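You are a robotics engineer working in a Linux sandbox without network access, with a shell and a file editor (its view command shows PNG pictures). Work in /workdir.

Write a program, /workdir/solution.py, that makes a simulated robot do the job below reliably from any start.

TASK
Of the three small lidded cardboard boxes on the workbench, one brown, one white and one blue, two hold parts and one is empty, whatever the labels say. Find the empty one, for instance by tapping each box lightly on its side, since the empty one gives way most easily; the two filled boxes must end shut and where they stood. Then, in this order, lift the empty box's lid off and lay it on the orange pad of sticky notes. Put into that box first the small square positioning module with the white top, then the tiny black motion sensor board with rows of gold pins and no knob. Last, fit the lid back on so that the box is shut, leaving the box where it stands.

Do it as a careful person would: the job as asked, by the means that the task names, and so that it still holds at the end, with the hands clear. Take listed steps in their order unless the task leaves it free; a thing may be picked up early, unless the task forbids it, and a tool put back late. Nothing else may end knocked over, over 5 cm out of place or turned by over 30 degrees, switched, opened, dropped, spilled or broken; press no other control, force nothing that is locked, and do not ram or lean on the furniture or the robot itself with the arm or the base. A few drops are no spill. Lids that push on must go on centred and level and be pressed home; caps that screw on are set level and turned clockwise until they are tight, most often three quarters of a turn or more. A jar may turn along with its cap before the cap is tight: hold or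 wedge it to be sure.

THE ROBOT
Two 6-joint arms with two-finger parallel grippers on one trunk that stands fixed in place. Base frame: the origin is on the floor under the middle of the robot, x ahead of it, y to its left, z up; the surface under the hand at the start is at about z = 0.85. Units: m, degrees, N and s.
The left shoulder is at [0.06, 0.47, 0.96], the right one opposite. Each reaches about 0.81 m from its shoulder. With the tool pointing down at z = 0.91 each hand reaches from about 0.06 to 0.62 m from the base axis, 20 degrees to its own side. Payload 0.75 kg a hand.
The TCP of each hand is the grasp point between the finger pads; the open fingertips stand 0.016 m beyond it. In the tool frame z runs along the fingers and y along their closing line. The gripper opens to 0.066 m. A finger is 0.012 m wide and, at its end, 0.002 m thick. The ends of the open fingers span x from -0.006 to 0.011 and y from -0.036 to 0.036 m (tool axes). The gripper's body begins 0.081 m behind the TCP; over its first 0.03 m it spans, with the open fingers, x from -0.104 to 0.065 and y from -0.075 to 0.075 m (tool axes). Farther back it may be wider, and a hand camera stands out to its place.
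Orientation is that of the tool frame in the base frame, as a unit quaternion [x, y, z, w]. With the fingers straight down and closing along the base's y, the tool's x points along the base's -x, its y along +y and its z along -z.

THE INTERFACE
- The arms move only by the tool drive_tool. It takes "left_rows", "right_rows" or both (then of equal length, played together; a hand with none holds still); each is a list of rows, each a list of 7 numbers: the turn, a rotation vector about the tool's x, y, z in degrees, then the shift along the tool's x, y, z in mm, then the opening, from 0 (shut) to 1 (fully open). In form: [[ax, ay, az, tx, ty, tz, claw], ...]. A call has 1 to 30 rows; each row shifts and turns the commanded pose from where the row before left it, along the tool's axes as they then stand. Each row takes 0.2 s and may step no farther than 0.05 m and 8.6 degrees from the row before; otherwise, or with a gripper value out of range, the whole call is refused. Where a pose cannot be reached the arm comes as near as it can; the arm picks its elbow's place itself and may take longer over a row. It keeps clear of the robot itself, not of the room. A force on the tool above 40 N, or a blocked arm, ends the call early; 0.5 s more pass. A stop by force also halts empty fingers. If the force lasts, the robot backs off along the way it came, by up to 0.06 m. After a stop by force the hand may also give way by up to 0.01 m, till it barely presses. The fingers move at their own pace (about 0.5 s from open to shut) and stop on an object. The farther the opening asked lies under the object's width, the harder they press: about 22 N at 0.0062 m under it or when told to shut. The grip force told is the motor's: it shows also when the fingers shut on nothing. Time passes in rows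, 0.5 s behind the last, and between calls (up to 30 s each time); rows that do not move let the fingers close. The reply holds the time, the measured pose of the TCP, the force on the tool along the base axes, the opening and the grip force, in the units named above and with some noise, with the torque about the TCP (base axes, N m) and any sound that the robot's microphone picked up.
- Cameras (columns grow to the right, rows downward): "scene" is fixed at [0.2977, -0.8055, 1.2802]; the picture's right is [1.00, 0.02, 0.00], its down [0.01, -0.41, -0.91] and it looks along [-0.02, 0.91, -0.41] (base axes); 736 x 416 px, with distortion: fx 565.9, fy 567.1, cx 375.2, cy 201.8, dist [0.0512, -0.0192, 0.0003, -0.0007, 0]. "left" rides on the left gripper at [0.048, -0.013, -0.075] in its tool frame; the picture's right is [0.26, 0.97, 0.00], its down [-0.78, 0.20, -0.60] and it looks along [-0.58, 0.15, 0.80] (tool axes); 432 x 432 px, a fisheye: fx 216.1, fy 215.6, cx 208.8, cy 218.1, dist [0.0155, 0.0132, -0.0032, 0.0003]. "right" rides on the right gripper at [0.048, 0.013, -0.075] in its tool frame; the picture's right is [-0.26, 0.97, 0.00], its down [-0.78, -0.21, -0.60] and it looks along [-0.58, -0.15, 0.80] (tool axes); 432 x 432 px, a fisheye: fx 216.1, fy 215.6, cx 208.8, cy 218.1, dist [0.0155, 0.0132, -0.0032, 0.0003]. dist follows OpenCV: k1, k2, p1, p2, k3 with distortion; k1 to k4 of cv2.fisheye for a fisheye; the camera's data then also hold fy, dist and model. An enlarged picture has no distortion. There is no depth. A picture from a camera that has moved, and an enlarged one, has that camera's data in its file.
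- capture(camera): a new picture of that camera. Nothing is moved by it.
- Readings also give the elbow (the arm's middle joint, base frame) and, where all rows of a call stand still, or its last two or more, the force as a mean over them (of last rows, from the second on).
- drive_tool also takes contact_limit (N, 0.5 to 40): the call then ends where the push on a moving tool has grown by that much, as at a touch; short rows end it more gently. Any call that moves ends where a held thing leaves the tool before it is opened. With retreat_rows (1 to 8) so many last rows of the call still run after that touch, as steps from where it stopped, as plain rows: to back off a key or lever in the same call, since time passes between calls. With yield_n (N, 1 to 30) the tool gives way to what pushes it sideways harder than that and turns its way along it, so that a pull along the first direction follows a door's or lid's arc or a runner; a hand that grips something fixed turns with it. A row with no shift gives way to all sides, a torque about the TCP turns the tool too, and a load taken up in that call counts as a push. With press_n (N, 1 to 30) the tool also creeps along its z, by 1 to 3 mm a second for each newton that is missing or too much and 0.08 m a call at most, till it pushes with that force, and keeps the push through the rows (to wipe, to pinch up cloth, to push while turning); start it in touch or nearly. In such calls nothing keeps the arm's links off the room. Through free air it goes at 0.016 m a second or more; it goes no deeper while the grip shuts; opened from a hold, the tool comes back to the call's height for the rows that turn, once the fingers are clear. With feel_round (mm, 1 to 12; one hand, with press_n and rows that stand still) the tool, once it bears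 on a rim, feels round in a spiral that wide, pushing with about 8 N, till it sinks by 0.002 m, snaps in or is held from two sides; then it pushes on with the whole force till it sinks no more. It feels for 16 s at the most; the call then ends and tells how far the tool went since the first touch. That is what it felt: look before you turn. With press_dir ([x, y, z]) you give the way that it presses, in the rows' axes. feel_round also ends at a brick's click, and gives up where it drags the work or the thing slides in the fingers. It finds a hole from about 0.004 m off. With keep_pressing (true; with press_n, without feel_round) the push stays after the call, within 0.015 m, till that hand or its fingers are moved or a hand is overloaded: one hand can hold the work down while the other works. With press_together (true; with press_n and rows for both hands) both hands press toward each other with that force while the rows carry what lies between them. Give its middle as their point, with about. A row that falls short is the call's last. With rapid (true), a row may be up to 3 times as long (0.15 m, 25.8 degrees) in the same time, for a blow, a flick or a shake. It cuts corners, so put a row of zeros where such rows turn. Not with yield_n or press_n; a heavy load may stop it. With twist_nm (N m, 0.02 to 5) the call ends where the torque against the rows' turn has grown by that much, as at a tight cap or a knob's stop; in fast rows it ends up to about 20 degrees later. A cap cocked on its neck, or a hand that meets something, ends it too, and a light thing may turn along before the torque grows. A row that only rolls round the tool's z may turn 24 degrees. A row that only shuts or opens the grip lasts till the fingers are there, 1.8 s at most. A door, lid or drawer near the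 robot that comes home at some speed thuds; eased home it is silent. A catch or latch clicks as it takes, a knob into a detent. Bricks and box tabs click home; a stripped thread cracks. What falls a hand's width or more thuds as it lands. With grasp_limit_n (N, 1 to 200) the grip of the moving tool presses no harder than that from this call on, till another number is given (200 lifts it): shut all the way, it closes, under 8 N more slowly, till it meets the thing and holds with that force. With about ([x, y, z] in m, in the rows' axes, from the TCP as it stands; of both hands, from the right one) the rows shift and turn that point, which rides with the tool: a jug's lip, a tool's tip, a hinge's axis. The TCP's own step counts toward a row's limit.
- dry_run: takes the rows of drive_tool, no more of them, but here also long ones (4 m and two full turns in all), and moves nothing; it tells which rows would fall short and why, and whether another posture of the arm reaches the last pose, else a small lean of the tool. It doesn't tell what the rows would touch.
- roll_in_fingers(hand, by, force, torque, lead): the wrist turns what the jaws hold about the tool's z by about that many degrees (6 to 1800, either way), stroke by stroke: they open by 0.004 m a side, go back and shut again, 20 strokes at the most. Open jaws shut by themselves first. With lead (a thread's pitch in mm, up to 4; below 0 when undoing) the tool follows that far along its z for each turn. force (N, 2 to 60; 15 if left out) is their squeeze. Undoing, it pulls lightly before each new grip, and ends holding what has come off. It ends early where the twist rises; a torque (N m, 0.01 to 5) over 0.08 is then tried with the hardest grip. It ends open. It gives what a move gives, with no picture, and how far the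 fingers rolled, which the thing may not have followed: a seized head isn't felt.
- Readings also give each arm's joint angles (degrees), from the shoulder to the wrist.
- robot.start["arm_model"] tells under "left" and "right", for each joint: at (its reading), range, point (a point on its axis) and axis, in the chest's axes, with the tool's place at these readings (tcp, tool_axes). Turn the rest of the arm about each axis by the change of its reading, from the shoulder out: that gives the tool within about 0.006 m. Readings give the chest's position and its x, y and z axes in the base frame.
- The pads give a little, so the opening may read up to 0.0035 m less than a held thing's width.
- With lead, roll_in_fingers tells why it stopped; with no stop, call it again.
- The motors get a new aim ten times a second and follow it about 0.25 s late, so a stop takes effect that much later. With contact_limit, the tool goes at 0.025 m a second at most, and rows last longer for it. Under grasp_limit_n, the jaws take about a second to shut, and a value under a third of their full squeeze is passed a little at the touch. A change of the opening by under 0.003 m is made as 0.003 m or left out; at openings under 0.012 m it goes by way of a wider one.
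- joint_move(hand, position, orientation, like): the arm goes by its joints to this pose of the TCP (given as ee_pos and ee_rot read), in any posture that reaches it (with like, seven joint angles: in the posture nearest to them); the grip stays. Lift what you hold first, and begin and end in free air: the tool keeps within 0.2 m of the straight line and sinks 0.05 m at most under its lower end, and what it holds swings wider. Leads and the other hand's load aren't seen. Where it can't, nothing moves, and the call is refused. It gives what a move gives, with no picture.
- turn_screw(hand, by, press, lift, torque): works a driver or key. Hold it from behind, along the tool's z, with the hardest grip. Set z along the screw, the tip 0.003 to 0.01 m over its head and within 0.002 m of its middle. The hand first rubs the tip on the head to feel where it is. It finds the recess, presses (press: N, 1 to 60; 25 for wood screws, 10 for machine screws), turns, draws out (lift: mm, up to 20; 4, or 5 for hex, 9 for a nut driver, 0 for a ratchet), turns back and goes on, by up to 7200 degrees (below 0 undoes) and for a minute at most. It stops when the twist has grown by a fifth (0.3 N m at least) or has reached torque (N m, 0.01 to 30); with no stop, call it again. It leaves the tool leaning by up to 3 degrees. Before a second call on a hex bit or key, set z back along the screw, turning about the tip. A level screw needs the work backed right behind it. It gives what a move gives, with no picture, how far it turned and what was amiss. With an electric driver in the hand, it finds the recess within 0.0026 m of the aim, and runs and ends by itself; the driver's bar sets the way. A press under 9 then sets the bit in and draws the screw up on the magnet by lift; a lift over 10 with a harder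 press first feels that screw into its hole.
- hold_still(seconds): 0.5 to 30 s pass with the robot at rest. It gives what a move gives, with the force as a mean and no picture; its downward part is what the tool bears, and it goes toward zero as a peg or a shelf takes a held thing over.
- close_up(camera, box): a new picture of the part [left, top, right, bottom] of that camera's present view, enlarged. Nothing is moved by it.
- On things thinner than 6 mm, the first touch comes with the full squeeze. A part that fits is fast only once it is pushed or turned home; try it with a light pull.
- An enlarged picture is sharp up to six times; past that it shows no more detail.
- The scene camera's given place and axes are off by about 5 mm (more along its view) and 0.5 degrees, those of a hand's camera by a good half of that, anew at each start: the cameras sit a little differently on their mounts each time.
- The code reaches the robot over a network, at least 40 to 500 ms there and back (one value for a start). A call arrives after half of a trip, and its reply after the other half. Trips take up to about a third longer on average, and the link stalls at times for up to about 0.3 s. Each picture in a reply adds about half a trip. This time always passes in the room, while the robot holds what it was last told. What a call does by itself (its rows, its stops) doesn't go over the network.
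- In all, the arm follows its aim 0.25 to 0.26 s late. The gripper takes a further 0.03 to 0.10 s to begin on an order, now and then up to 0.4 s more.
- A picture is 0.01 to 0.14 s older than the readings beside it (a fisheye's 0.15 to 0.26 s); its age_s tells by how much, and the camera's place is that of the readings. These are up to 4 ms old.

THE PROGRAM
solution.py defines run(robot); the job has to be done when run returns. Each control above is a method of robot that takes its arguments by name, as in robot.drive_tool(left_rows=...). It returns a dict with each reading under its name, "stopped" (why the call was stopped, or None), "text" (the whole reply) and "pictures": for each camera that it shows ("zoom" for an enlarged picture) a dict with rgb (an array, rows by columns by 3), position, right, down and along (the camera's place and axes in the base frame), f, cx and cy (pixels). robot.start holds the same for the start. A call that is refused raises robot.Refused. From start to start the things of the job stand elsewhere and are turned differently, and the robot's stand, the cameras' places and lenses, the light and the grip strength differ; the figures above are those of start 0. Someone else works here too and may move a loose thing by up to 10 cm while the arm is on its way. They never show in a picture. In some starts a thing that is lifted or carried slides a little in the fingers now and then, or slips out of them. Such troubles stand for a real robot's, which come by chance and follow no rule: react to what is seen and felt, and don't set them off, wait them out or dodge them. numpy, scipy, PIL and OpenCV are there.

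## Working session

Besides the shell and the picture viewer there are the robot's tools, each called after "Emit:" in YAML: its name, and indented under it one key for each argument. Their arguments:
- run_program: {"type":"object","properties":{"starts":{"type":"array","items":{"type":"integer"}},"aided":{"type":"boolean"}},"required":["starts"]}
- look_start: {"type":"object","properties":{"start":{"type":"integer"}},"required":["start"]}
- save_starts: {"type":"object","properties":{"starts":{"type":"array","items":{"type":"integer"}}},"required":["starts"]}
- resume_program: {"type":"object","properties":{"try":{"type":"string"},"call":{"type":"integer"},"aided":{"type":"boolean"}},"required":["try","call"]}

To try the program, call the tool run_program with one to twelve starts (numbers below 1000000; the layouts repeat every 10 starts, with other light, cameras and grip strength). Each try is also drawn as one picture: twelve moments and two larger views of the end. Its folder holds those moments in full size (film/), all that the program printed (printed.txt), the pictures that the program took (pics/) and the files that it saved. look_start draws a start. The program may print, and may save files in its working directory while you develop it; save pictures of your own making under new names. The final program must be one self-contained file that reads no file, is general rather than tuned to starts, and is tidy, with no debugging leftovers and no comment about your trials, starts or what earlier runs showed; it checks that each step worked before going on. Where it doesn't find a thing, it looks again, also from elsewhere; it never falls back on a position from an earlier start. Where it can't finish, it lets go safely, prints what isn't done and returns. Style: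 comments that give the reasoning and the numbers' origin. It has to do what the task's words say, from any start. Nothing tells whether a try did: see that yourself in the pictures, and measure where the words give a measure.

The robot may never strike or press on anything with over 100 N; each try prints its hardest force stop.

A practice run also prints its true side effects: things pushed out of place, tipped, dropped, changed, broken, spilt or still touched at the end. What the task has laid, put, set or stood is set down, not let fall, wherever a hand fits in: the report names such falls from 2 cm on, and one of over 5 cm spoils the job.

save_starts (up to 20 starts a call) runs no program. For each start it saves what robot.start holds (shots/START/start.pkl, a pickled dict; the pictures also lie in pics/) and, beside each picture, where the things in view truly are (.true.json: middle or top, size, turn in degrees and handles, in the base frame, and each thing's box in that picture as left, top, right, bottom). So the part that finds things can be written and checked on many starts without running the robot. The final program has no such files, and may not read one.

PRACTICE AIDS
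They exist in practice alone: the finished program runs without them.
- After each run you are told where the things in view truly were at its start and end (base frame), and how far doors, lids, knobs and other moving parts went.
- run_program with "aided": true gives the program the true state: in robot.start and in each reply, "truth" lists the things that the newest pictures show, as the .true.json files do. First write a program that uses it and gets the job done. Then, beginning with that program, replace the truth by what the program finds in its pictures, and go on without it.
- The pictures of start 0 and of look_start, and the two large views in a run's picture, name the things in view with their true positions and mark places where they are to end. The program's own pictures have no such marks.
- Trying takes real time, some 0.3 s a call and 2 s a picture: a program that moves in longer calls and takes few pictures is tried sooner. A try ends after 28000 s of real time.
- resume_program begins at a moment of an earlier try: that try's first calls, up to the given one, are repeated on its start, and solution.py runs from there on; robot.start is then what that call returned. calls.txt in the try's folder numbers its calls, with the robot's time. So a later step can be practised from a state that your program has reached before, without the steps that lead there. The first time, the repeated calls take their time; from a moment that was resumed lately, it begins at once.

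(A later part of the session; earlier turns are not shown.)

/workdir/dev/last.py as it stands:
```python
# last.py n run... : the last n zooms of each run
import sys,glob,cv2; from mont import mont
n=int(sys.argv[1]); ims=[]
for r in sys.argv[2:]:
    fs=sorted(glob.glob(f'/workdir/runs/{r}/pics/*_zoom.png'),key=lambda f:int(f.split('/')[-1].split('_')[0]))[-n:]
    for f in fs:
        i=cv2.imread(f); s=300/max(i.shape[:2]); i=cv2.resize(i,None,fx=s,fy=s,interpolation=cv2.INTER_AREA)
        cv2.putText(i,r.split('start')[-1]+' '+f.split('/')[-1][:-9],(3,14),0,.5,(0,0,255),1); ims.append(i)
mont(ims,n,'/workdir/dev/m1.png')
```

Emit:
run_program:
  starts: [209,210,211,212,213,214,215,216,217,218,219]

```text
start 209: the program ran to its end; ended at 505 s after 318 calls; force stops 0; side effects: none; picture: runs/057_start209/film.png
truly, at the start (base frame, m): box lid middle [0.38, -0.19, 0.869], turned -90.0 degrees; sticky notes middle [0.239, -0.439, 0.855], turned -57.0 degrees; positioning module middle [0.434, -0.073, 0.853], turned 37.0 degrees; parts box middle [0.38, -0.19, 0.861], turned -90.0 degrees; motion sensor board middle [0.351, -0.277, 0.856], turned 148.0 degrees; probe lead middle [0.542, 0.424, 0.857]; box lid middle [0.25, -0.19, 0.869], turned -90.0 degrees; parts box middle [0.25, -0.19, 0.861], turned -90.0 degrees; probe lead middle [0.61, 0.395, 0.86]; meter dial middle [0.69, 0.45, 0.89], turned to -60.0 degrees (shut -60.0, open 60.0); hot plate switch middle [0.641, 0.647, 0.877], turned to -12.0 degrees (shut -12.0, open 12.0); test probe middle [0.615, 0.265, 0.857], turned -90.0 degrees; multimeter middle [0.696, 0.45, 0.873], turned -90.0 degrees; soldering iron middle [0.629, -0.525, 0.891], turned 0.0 degrees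; header board middle [0.63, -0.395, 0.858], turned -90.0 degrees; black lead middle [0.499, -0.133, 0.864]
truly, at the end (base frame, m): box lid middle [0.379, -0.189, 0.869], turned -90.0 degrees; sticky notes middle [0.239, -0.439, 0.855], turned -57.0 degrees; parts box middle [0.379, -0.189, 0.861], turned -90.0 degrees; box lid middle [0.25, -0.19, 0.869], turned -90.0 degrees; probe lead middle [0.542, 0.424, 0.857]; parts box middle [0.25, -0.19, 0.861], turned -90.0 degrees; brass tip cleaner middle [0.56, -0.61, 0.863], turned -90.0 degrees; soldering iron middle [0.629, -0.525, 0.891], turned 0.0 degrees; probe lead middle [0.61, 0.395, 0.86]; header board middle [0.63, -0.395, 0.858], turned -90.0 degrees; iron cord middle [0.552, -0.682, 0.857]; solder spool middle [0.57, -0.705, 0.888], turned to -0.0 degrees (shut 0.0, open 360.0); test probe middle [0.615, 0.265, 0.857], turned -90.0 degrees; solder reel stand middle [0.57, -0.705, 0.874], turned -90.0 degrees; iron rest middle [0.657, -0.525, 0.876], turned -90.0 degrees; black lead middle [0.499, -0.133, 0.864]
truly, parts that move: meter dial turns from -60 (shut) to 60 (open) degrees: -60 at the start, -60 to -60 on the way, -60 at the end; hot plate switch turns from -12 (shut) to 12 (open) degrees: -12 at the start, -12 to -12 on the way, -12 at the end; servo tester switch turns from -12 (shut) to 12 (open) degrees: -12 at the start, -12 to -12 on the way, -12 at the end; servo tester dial turns from -90 (shut) to 90 (open) degrees: 0 at the start, 0 to 0 on the way, 0 at the end; solder spool turns from 0 (shut) to 360 (open) degrees: -0 at the start, -0 to -0 on the way, -0 at the end; encoder knob turns from 0 (shut) to 360 (open) degrees: 0 at the start, 0 to 0 on the way, 0 at the end
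The white box is empty.
Trouble: the right arm was stopped: stopped in row 7 (right hand): the held thing left the tool; the commanded pose is now the measured one.
Done: both parts are in the white box, and it is shut.

start 210: the program ran to its end; ended at 571 s after 379 calls; force stops 0; side effects: none; picture: runs/057_start210/film.png
truly, at the start (base frame, m): box lid middle [0.43, -0.017, 0.869], turned -90.0 degrees; sticky notes middle [0.384, -0.257, 0.855], turned 122.0 degrees; positioning module middle [0.415, 0.071, 0.853], turned 20.0 degrees; parts box middle [0.43, -0.017, 0.861], turned -90.0 degrees; motion sensor board middle [0.426, -0.13, 0.856], turned 70.0 degrees; box lid middle [0.33, 0.143, 0.869], turned -90.0 degrees; parts box middle [0.33, 0.143, 0.861], turned -90.0 degrees; box lid middle [0.3, -0.017, 0.869], turned -90.0 degrees; parts box middle [0.3, -0.017, 0.861], turned -90.0 degrees; black lead middle [0.549, -0.033, 0.864]; servo plug middle [0.623, -0.186, 0.853], turned 0.0 degrees; servo lead middle [0.611, -0.067, 0.856]; red lead middle [0.553, 0.145, 0.865]; encoder knob middle [0.559, 0.019, 0.875], turned to 0.0 degrees (shut 0.0, open 360.0); display module middle [0.563, 0.066, 0.854], turned -88.0 degrees; rotary encoder middle [0.563, 0.019, 0.859], turned -87.0 degrees
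truly, at the end (base frame, m): box lid middle [0.429, -0.015, 0.869], turned -90.0 degrees; sticky notes middle [0.384, -0.257, 0.855], turned 122.0 degrees; positioning module middle [0.431, -0.03, 0.855], turned 0.0 degrees; parts box middle [0.43, -0.014, 0.861], turned -90.0 degrees; motion sensor board middle [0.428, 0.001, 0.858], turned 92.0 degrees; box lid middle [0.33, 0.143, 0.869], turned -90.0 degrees; parts box middle [0.33, 0.143, 0.861], turned -90.0 degrees; probe lead middle [0.592, 0.524, 0.857]; brass tip cleaner middle [0.61, -0.51, 0.863], turned -90.0 degrees; iron cord middle [0.602, -0.582, 0.857]; solder spool middle [0.62, -0.605, 0.888], turned to -0.0 degrees (shut 0.0, open 360.0); soldering iron middle [0.679, -0.425, 0.891], turned 0.0 degrees; solder reel stand middle [0.62, -0.605, 0.874], turned -90.0 degrees; probe lead middle [0.66, 0.495, 0.86]; test probe middle [0.665, 0.365, 0.857], turned -90.0 degrees
truly, parts that move: encoder knob turns from 0 (shut) to 360 (open) degrees: 0 at the start, 0 to 0 on the way, 0 at the end; solder spool turns from 0 (shut) to 360 (open) degrees: -0 at the start, -0 to -0 on the way, -0 at the end; servo tester switch turns from -12 (shut) to 12 (open) degrees: -12 at the start, -12 to -12 on the way, -12 at the end; servo tester dial turns from -90 (shut) to 90 (open) degrees: 0 at the start, 0 to 0 on the way, 0 at the end
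The white box is empty.
Trouble: the left arm was stopped: stopped in row 7 (left hand): the held thing left the tool; the commanded pose is now the measured one.
Trouble: the positioning module is not where it was expected.
Done: both parts are in the white box, and it is shut.

start 211: the program ran to its end; ended at 1074 s after 569 calls; force stops 0; side effects: none; picture: runs/057_start211/film.png
truly, at the start (base frame, m): box lid middle [0.38, 0.039, 0.869], turned -90.0 degrees; sticky notes middle [0.293, -0.118, 0.855], turned 144.0 degrees; positioning module middle [0.432, 0.132, 0.853], turned -139.0 degrees; parts box middle [0.38, 0.039, 0.861], turned -90.0 degrees; motion sensor board middle [0.378, -0.123, 0.856], turned 39.0 degrees; box lid middle [0.25, 0.039, 0.869], turned -90.0 degrees; parts box middle [0.25, 0.039, 0.861], turned -90.0 degrees; box lid middle [0.28, 0.199, 0.869], turned -90.0 degrees; parts box middle [0.28, 0.199, 0.861], turned -90.0 degrees; red lead middle [0.503, 0.095, 0.865]; black lead middle [0.499, -0.083, 0.864]; display module middle [0.513, 0.016, 0.854], turned -88.0 degrees; protective film middle [0.513, 0.012, 0.86], turned -88.0 degrees; encoder knob middle [0.509, -0.031, 0.875], turned to 0.0 degrees (shut 0.0, open 360.0); charger board middle [0.516, -0.01, 0.854], turned -89.0 degrees; rotary encoder middle [0.513, -0.031, 0.859], turned -87.0 degrees
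truly, at the end (base frame, m): box lid middle [0.378, 0.036, 0.869], turned -89.0 degrees; sticky notes middle [0.293, -0.118, 0.855], turned 144.0 degrees; positioning module middle [0.376, 0.046, 0.855], turned -89.0 degrees; parts box middle [0.378, 0.035, 0.861], turned -89.0 degrees; motion sensor board middle [0.381, 0.022, 0.858], turned 4.0 degrees; box lid middle [0.28, 0.199, 0.869], turned -90.0 degrees; parts box middle [0.28, 0.199, 0.861], turned -90.0 degrees; probe lead middle [0.542, 0.474, 0.857]; brass tip cleaner middle [0.56, -0.56, 0.863], turned -90.0 degrees; soldering iron middle [0.629, -0.475, 0.891], turned 0.0 degrees; iron cord middle [0.551, -0.632, 0.857]; solder spool middle [0.57, -0.655, 0.888], turned to -0.0 degrees (shut 0.0, open 360.0); solder reel stand middle [0.57, -0.655, 0.874], turned -90.0 degrees; header board middle [0.63, -0.345, 0.858], turned -90.0 degrees; servo plug middle [0.573, -0.236, 0.853], turned 0.0 degrees; iron rest middle [0.657, -0.475, 0.876], turned -90.0 degrees
truly, parts that move: encoder knob turns from 0 (shut) to 360 (open) degrees: 0 at the start, 0 to 0 on the way, 0 at the end; meter dial turns from -60 (shut) to 60 (open) degrees: -60 at the start, -60 to -60 on the way, -60 at the end; plus contact spring slides from 0 (shut) to 2 (open) mm: -0 at the start, -0 to -0 on the way, -0 at the end; servo tester switch turns from -12 (shut) to 12 (open) degrees: -12 at the start, -12 to -12 on the way, -12 at the end; servo tester dial turns from -90 (shut) to 90 (open) degrees: 0 at the start, 0 to 0 on the way, 0 at the end; solder spool turns from 0 (shut) to 360 (open) degrees: -0 at the start, -0 to -0 on the way, -0 at the end
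The white box is empty.
Trouble: the right arm was stopped: stopped in row 7 (right hand): the held thing left the tool; the commanded pose is now the measured one.
Trouble: the right arm was stopped: stopped in row 14 (right hand): the held thing left the tool; the commanded pose is now the measured one.
Trouble: the fingers had no room at the white lid, so it was pushed clear.
Trouble: the left arm was stopped: stopped in row 7 (left hand): the held thing left the tool; the commanded pose is now the measured one.
Trouble: the white lid does not sit right on the white box.
Done: both parts are in the white box, and it is shut.

start 212: the program ran to its end; ended at 573 s after 386 calls; force stops 0; side effects: none; picture: runs/057_start212/film.png
truly, at the start (base frame, m): 
truly, at the end (base frame, m): box lid middle [0.38, -0.04, 0.869], turned -90.0 degrees; sticky notes middle [0.312, -0.309, 0.855], turned 141.0 degrees; parts box middle [0.38, -0.039, 0.861], turned -90.0 degrees; motion sensor board middle [0.38, -0.054, 0.858], turned 180.0 degrees; probe lead middle [0.542, 0.524, 0.857]; brass tip cleaner middle [0.56, -0.51, 0.863], turned -90.0 degrees; solder wire middle [0.538, -0.602, 0.876]; iron cord middle [0.551, -0.582, 0.857]; solder spool middle [0.57, -0.605, 0.888], turned to -0.0 degrees (shut 0.0, open 360.0); box lid middle [0.28, 0.121, 0.869], turned -90.0 degrees; soldering iron middle [0.629, -0.425, 0.891], turned 0.0 degrees; parts box middle [0.28, 0.121, 0.861], turned -90.0 degrees; solder reel stand middle [0.57, -0.605, 0.874], turned -90.0 degrees; probe lead middle [0.61, 0.495, 0.86]; test probe middle [0.615, 0.365, 0.857], turned -90.0 degrees; red lead middle [0.503, 0.145, 0.865]
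truly, parts that move: solder spool turns from 0 (shut) to 360 (open) degrees: -0 at the start, -0 to -0 on the way, -0 at the end; encoder knob turns from 0 (shut) to 360 (open) degrees: 0 at the start, 0 to 0 on the way, 0 at the end; servo tester switch turns from -12 (shut) to 12 (open) degrees: -12 at the start, -12 to -12 on the way, -12 at the end; servo tester dial turns from -90 (shut) to 90 (open) degrees: 0 at the start, 0 to 0 on the way, 0 at the end
The white box is empty.
Trouble: the right arm was stopped: stopped in row 7 (right hand): the held thing left the tool; the commanded pose is now the measured one.
Trouble: the right arm was stopped: stopped in row 14 (right hand): the held thing left the tool; the commanded pose is now the measured one.
Done: both parts are in the white box, and it is shut.

start 213: the program ran to its end; ended at 730 s after 378 calls; force stops 0; side effects: none; picture: runs/057_start213/film.png
truly, at the start (base frame, m): box lid middle [0.38, 0.044, 0.869], turned -90.0 degrees; sticky notes middle [0.256, -0.132, 0.855], turned -22.0 degrees; positioning module middle [0.328, 0.102, 0.853], turned 42.0 degrees; parts box middle [0.38, 0.044, 0.861], turned -90.0 degrees; motion sensor board middle [0.392, -0.116, 0.856], turned -65.0 degrees; box lid middle [0.25, 0.044, 0.869], turned -90.0 degrees; box lid middle [0.28, 0.204, 0.869], turned -90.0 degrees; parts box middle [0.25, 0.044, 0.861], turned -90.0 degrees; parts box middle [0.28, 0.204, 0.861], turned -90.0 degrees; black lead middle [0.499, -0.083, 0.864]; encoder knob middle [0.509, -0.031, 0.875], turned to 0.0 degrees (shut 0.0, open 360.0); rotary encoder middle [0.513, -0.031, 0.859], turned -87.0 degrees; red lead middle [0.503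, 0.095, 0.865]; servo lead middle [0.561, -0.118, 0.856]; charger board middle [0.516, -0.01, 0.854], turned -89.0 degrees; display module middle [0.513, 0.016, 0.854], turned -88.0 degrees
truly, at the end (base frame, m): box lid middle [0.38, 0.043, 0.869], turned -90.0 degrees; sticky notes middle [0.256, -0.132, 0.855], turned -22.0 degrees; positioning module middle [0.381, 0.053, 0.855], turned 1.0 degrees; parts box middle [0.38, 0.044, 0.861], turned -90.0 degrees; box lid middle [0.28, 0.204, 0.869], turned -90.0 degrees; parts box middle [0.28, 0.204, 0.861], turned -90.0 degrees; probe lead middle [0.542, 0.474, 0.857]; brass tip cleaner middle [0.56, -0.56, 0.863], turned -90.0 degrees; solder wire middle [0.538, -0.652, 0.876]; soldering iron middle [0.629, -0.475, 0.891], turned 0.0 degrees; iron cord middle [0.551, -0.632, 0.857]; probe lead middle [0.61, 0.445, 0.86]; solder spool middle [0.57, -0.655, 0.888], turned to -0.0 degrees (shut 0.0, open 360.0); solder reel stand middle [0.57, -0.655, 0.874], turned -90.0 degrees; test probe middle [0.615, 0.315, 0.857], turned -90.0 degrees; header board middle [0.63, -0.345, 0.858], turned -90.0 degrees
truly, parts that move: encoder knob turns from 0 (shut) to 360 (open) degrees: 0 at the start, 0 to 0 on the way, 0 at the end; solder spool turns from 0 (shut) to 360 (open) degrees: -0 at the start, -0 to -0 on the way, -0 at the end; plus contact spring slides from 0 (shut) to 2 (open) mm: -0 at the start, -0 to -0 on the way, -0 at the end; servo tester switch turns from -12 (shut) to 12 (open) degrees: -12 at the start, -12 to -12 on the way, -12 at the end; servo tester dial turns from -90 (shut) to 90 (open) degrees: 0 at the start, 0 to 0 on the way, 0 at the end; meter dial turns from -60 (shut) to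 60 (open) degrees: -60 at the start, -60 to -60 on the way, -60 at the end
The white box is empty.
Trouble: the positioning module is not where it was expected.
Done: both parts are in the white box, and it is shut.

start 214: the program ran to its end; ended at 457 s after 270 calls; force stops 0; side effects: none; picture: runs/057_start214/film.png
truly, at the start (base frame, m): 
truly, at the end (base frame, m): box lid middle [0.379, 0.112, 0.869], turned -90.0 degrees; sticky notes middle [0.315, -0.007, 0.855], turned -66.0 degrees; positioning module middle [0.378, 0.104, 0.855], turned 180.0 degrees; parts box middle [0.379, 0.111, 0.861], turned -90.0 degrees; motion sensor board middle [0.378, 0.125, 0.858], turned -90.0 degrees; box lid middle [0.28, 0.271, 0.869], turned -90.0 degrees; parts box middle [0.28, 0.271, 0.861], turned -90.0 degrees; probe lead middle [0.542, 0.424, 0.857]; brass tip cleaner middle [0.56, -0.61, 0.863], turned -90.0 degrees; soldering iron middle [0.629, -0.525, 0.891], turned 0.0 degrees; probe lead middle [0.61, 0.395, 0.86]; box lid middle [0.25, 0.111, 0.869], turned -90.0 degrees; parts box middle [0.25, 0.111, 0.861], turned -90.0 degrees; header board middle [0.63, -0.395, 0.858], turned -90.0 degrees; iron cord middle [0.552, -0.682, 0.857]; solder spool middle [0.57, -0.705, 0.888], turned to -0.0 degrees (shut 0.0, open 360.0)
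truly, parts that move: meter dial turns from -60 (shut) to 60 (open) degrees: -60 at the start, -60 to -60 on the way, -60 at the end; solder spool turns from 0 (shut) to 360 (open) degrees: -0 at the start, -0 to -0 on the way, -0 at the end
The white box is empty.
Trouble: the positioning module is not where it was expected.
Done: both parts are in the white box, and it is shut.

start 215: the program ran to its end; ended at 665 s after 364 calls; force stops 0; side effects: none; picture: runs/057_start215/film.png
truly, at the start (base frame, m): 
truly, at the end (base frame, m): box lid middle [0.38, -0.056, 0.869], turned -89.0 degrees; sticky notes middle [0.239, -0.156, 0.855], turned -21.0 degrees; positioning module middle [0.379, -0.071, 0.855], turned 92.0 degrees; parts box middle [0.38, -0.055, 0.861], turned -89.0 degrees; motion sensor board middle [0.378, -0.044, 0.858], turned -89.0 degrees; probe lead middle [0.542, 0.524, 0.857]; brass tip cleaner middle [0.56, -0.51, 0.863], turned -90.0 degrees; solder wire middle [0.538, -0.602, 0.876]; iron cord middle [0.551, -0.582, 0.857]; solder spool middle [0.57, -0.605, 0.888], turned to -0.0 degrees (shut 0.0, open 360.0); soldering iron middle [0.629, -0.425, 0.891], turned 0.0 degrees; solder reel stand middle [0.57, -0.605, 0.874], turned -90.0 degrees; probe lead middle [0.61, 0.495, 0.86]; box lid middle [0.28, 0.105, 0.869], turned -90.0 degrees; test probe middle [0.615, 0.365, 0.857], turned -90.0 degrees; parts box middle [0.28, 0.105, 0.861], turned -90.0 degrees
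truly, parts that move: encoder knob turns from 0 (shut) to 360 (open) degrees: 0 at the start, 0 to 0 on the way, 0 at the end; solder spool turns from 0 (shut) to 360 (open) degrees: -0 at the start, -0 to -0 on the way, -0 at the end; minus contact spring slides from 0 (shut) to 2 (open) mm: -0 at the start, -0 to -0 on the way, -0 at the end; servo tester switch turns from -12 (shut) to 12 (open) degrees: -12 at the start, -12 to -12 on the way, -12 at the end; servo tester dial turns from -90 (shut) to 90 (open) degrees: 0 at the start, 0 to 0 on the way, 0 at the end
The white box is empty.
Trouble: the positioning module is not where it was expected.
Done: both parts are in the white box, and it is shut.

start 216: the program ran to its end; ended at 542 s after 308 calls; force stops 0; side effects: none; picture: runs/057_start216/film.png
truly, at the start (base frame, m): box lid middle [0.38, 0.191, 0.869], turned -90.0 degrees; sticky notes middle [0.305, 0.008, 0.855], turned -172.0 degrees; positioning module middle [0.421, 0.283, 0.853], turned -79.0 degrees; parts box middle [0.38, 0.191, 0.861], turned -90.0 degrees; motion sensor board middle [0.407, 0.111, 0.856], turned 137.0 degrees; brass tip cleaner middle [0.56, -0.56, 0.863], turned -90.0 degrees; soldering iron middle [0.629, -0.475, 0.891], turned 0.0 degrees; solder wire middle [0.538, -0.652, 0.876]; box lid middle [0.28, 0.351, 0.869], turned -90.0 degrees; iron cord middle [0.552, -0.632, 0.857]; solder spool middle [0.57, -0.655, 0.888], turned to -0.0 degrees (shut 0.0, open 360.0); box lid middle [0.25, 0.191, 0.869], turned -90.0 degrees; parts box middle [0.28, 0.351, 0.861], turned -90.0 degrees; parts box middle [0.25, 0.191, 0.861], turned -90.0 degrees; solder reel stand middle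 [0.57, -0.655, 0.874], turned -90.0 degrees; header board middle [0.63, -0.345, 0.858], turned -90.0 degrees
truly, at the end (base frame, m): box lid middle [0.381, 0.19, 0.869], turned -90.0 degrees; sticky notes middle [0.305, 0.008, 0.855], turned -172.0 degrees; positioning module middle [0.38, 0.199, 0.855], turned -90.0 degrees; parts box middle [0.381, 0.189, 0.861], turned -90.0 degrees; motion sensor board middle [0.381, 0.173, 0.858], turned -180.0 degrees; box lid middle [0.28, 0.351, 0.869], turned -90.0 degrees; parts box middle [0.28, 0.351, 0.861], turned -90.0 degrees; box lid middle [0.25, 0.191, 0.869], turned -90.0 degrees; parts box middle [0.25, 0.191, 0.861], turned -90.0 degrees; probe lead middle [0.542, 0.474, 0.857]; brass tip cleaner middle [0.56, -0.56, 0.863], turned -90.0 degrees; solder wire middle [0.538, -0.652, 0.876]; soldering iron middle [0.629, -0.475, 0.891], turned 0.0 degrees; probe lead middle [0.61, 0.445, 0.86]; iron cord middle [0.552, -0.632, 0.857]; solder spool middle [0.57, -0.655, 0.888], turned to -0.0 degrees (shut 0.0, open 360.0)
truly, parts that move: solder spool turns from 0 (shut) to 360 (open) degrees: -0 at the start, -0 to -0 on the way, -0 at the end; encoder knob turns from 0 (shut) to 360 (open) degrees: 0 at the start, 0 to 0 on the way, 0 at the end
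The white box is empty.
Trouble: the left arm was stopped: stopped in row 6 (left hand): the held thing left the tool; the commanded pose is now the measured one.
Done: both parts are in the white box, and it is shut.

start 217: the program ran to its end; ended at 509 s after 351 calls; force stops 0; side effects: none; picture: runs/057_start217/film.png
truly, at the start (base frame, m): box lid middle [0.38, 0.237, 0.869], turned -90.0 degrees; sticky notes middle [0.238, -0.037, 0.855], turned -9.0 degrees; positioning module middle [0.447, 0.289, 0.853], turned 129.0 degrees; parts box middle [0.38, 0.237, 0.861], turned -90.0 degrees; motion sensor board middle [0.431, 0.107, 0.856], turned -39.0 degrees; brass tip cleaner middle [0.56, -0.51, 0.863], turned -90.0 degrees; solder wire middle [0.538, -0.602, 0.876]; iron cord middle [0.552, -0.582, 0.857]; solder spool middle [0.57, -0.605, 0.888], turned to -0.0 degrees (shut 0.0, open 360.0); soldering iron middle [0.629, -0.425, 0.891], turned 0.0 degrees; solder reel stand middle [0.57, -0.605, 0.874], turned -90.0 degrees; box lid middle [0.25, 0.237, 0.869], turned -90.0 degrees; parts box middle [0.25, 0.237, 0.861], turned -90.0 degrees; box lid middle [0.28, 0.397, 0.869], turned -90.0 degrees; iron rest middle [0.657, -0.425, 0.876], turned -90.0 degrees; parts box middle [0.28, 0.397, 0.861], turned -90.0 degrees
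truly, at the end (base frame, m): box lid middle [0.38, 0.239, 0.869], turned -90.0 degrees; sticky notes middle [0.238, -0.037, 0.855], turned -9.0 degrees; positioning module middle [0.38, 0.229, 0.855], turned 90.0 degrees; parts box middle [0.38, 0.239, 0.861], turned -90.0 degrees; motion sensor board middle [0.382, 0.253, 0.858], turned -89.0 degrees; box lid middle [0.28, 0.397, 0.869], turned -90.0 degrees; parts box middle [0.28, 0.397, 0.861], turned -90.0 degrees; box lid middle [0.25, 0.237, 0.869], turned -90.0 degrees; parts box middle [0.25, 0.237, 0.861], turned -90.0 degrees; probe lead middle [0.542, 0.524, 0.857]; brass tip cleaner middle [0.56, -0.51, 0.863], turned -90.0 degrees; solder wire middle [0.538, -0.602, 0.876]; iron cord middle [0.552, -0.582, 0.857]; solder spool middle [0.57, -0.605, 0.888], turned to -0.0 degrees (shut 0.0, open 360.0); soldering iron middle [0.629, -0.425, 0.891], turned 0.0 degrees; solder reel stand middle [0.57, -0.605, 0.874], turned -90.0 degrees
truly, parts that move: solder spool turns from 0 (shut) to 360 (open) degrees: -0 at the start, -0 to -0 on the way, -0 at the end; servo tester switch turns from -12 (shut) to 12 (open) degrees: -12 at the start, -12 to -12 on the way, -12 at the end; servo tester dial turns from -90 (shut) to 90 (open) degrees: 0 at the start, 0 to 0 on the way, 0 at the end; encoder knob turns from 0 (shut) to 360 (open) degrees: 0 at the start, 0 to 0 on the way, 0 at the end
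The white box is empty.
Trouble: the white lid does not sit right on the white box.
Done: both parts are in the white box, and it is shut.

start 218: the program ran to its end; ended at 402 s after 265 calls; force stops 0; side effects: none; picture: runs/057_start218/film.png
truly, at the start (base frame, m): 
truly, at the end (base frame, m): box lid middle [0.381, 0.196, 0.869], turned -89.0 degrees; sticky notes middle [0.293, 0.091, 0.855], turned -40.0 degrees; positioning module middle [0.381, 0.207, 0.855], turned 92.0 degrees; parts box middle [0.382, 0.195, 0.861], turned -89.0 degrees; motion sensor board middle [0.382, 0.179, 0.858], turned 1.0 degrees; box lid middle [0.28, 0.355, 0.869], turned -90.0 degrees; parts box middle [0.28, 0.355, 0.861], turned -90.0 degrees; box lid middle [0.25, 0.195, 0.869], turned -90.0 degrees; parts box middle [0.25, 0.195, 0.861], turned -90.0 degrees; probe lead middle [0.542, 0.474, 0.857]; brass tip cleaner middle [0.56, -0.56, 0.863], turned -90.0 degrees; soldering iron middle [0.629, -0.475, 0.891], turned 0.0 degrees; iron cord middle [0.551, -0.632, 0.857]; probe lead middle [0.61, 0.445, 0.86]; solder spool middle [0.57, -0.655, 0.888], turned to -0.0 degrees (shut 0.0, open 360.0); solder reel stand middle [0.57, -0.655, 0.874], turned -90.0 degrees
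truly, parts that move: solder spool turns from 0 (shut) to 360 (open) degrees: -0 at the start, -0 to -0 on the way, -0 at the end; encoder knob turns from 0 (shut) to 360 (open) degrees: 0 at the start, 0 to 0 on the way, 0 at the end; servo tester switch turns from -12 (shut) to 12 (open) degrees: -12 at the start, -12 to -12 on the way, -12 at the end; servo tester dial turns from -90 (shut) to 90 (open) degrees: 0 at the start, 0 to 0 on the way, 0 at the end
The white box is empty.
Done: both parts are in the white box, and it is shut.

start 219: the program ran to its end; ended at 537 s after 332 calls; force stops 0; side effects: none; picture: runs/057_start219/film.png
truly, at the start (base frame, m): box lid middle [0.38, -0.19, 0.869], turned -90.0 degrees; sticky notes middle [0.239, -0.439, 0.855], turned -57.0 degrees; positioning module middle [0.434, -0.073, 0.853], turned 37.0 degrees; parts box middle [0.38, -0.19, 0.861], turned -90.0 degrees; motion sensor board middle [0.351, -0.277, 0.856], turned 148.0 degrees; box lid middle [0.25, -0.19, 0.869], turned -90.0 degrees; parts box middle [0.25, -0.19, 0.861], turned -90.0 degrees; probe lead middle [0.542, 0.424, 0.857]; probe lead middle [0.61, 0.395, 0.86]; meter dial middle [0.69, 0.45, 0.89], turned to -60.0 degrees (shut -60.0, open 60.0); box lid middle [0.28, -0.03, 0.869], turned -90.0 degrees; black lead middle [0.499, -0.133, 0.864]; parts box middle [0.28, -0.03, 0.861], turned -90.0 degrees; multimeter middle [0.696, 0.45, 0.873], turned -90.0 degrees; encoder knob middle [0.509, -0.081, 0.875], turned to 0.0 degrees (shut 0.0, open 360.0); servo lead middle [0.561, -0.168, 0.856]
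truly, at the end (base frame, m): box lid middle [0.38, -0.19, 0.869], turned -90.0 degrees; sticky notes middle [0.239, -0.439, 0.855], turned -57.0 degrees; parts box middle [0.38, -0.19, 0.861], turned -90.0 degrees; box lid middle [0.25, -0.19, 0.869], turned -90.0 degrees; probe lead middle [0.542, 0.424, 0.857]; parts box middle [0.25, -0.19, 0.861], turned -90.0 degrees; brass tip cleaner middle [0.56, -0.61, 0.863], turned -90.0 degrees; soldering iron middle [0.629, -0.525, 0.891], turned 0.0 degrees; probe lead middle [0.61, 0.395, 0.86]; solder wire middle [0.538, -0.702, 0.876]; header board middle [0.63, -0.395, 0.858], turned -90.0 degrees; iron cord middle [0.551, -0.682, 0.857]; solder spool middle [0.57, -0.705, 0.888], turned to -0.0 degrees (shut 0.0, open 360.0); test probe middle [0.615, 0.265, 0.857], turned -90.0 degrees; solder reel stand middle [0.57, -0.705, 0.874], turned -90.0 degrees; iron rest middle [0.657, -0.525, 0.876], turned -90.0 degrees
truly, parts that move: meter dial turns from -60 (shut) to 60 (open) degrees: -60 at the start, -60 to -60 on the way, -60 at the end; encoder knob turns from 0 (shut) to 360 (open) degrees: 0 at the start, 0 to 0 on the way, 0 at the end; servo tester switch turns from -12 (shut) to 12 (open) degrees: -12 at the start, -12 to -12 on the way, -12 at the end; solder spool turns from 0 (shut) to 360 (open) degrees: -0 at the start, -0 to -0 on the way, -0 at the end; hot plate switch turns from -12 (shut) to 12 (open) degrees: -12 at the start, -12 to -12 on the way, -12 at the end; servo tester dial turns from -90 (shut) to 90 (open) degrees: 0 at the start, 0 to 0 on the way, 0 at the end
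The white box is empty.
Trouble: the motion sensor board is not where it was expected.
Trouble: the fingers had no room at the motion sensor board, so it was pushed clear.
Done: both parts are in the white box, and it is shut.
```

```bash
cd /workdir/dev && python3 last.py 4 057_start209 057_start212 057_start213 057_start219
```

```text
(no output)
```

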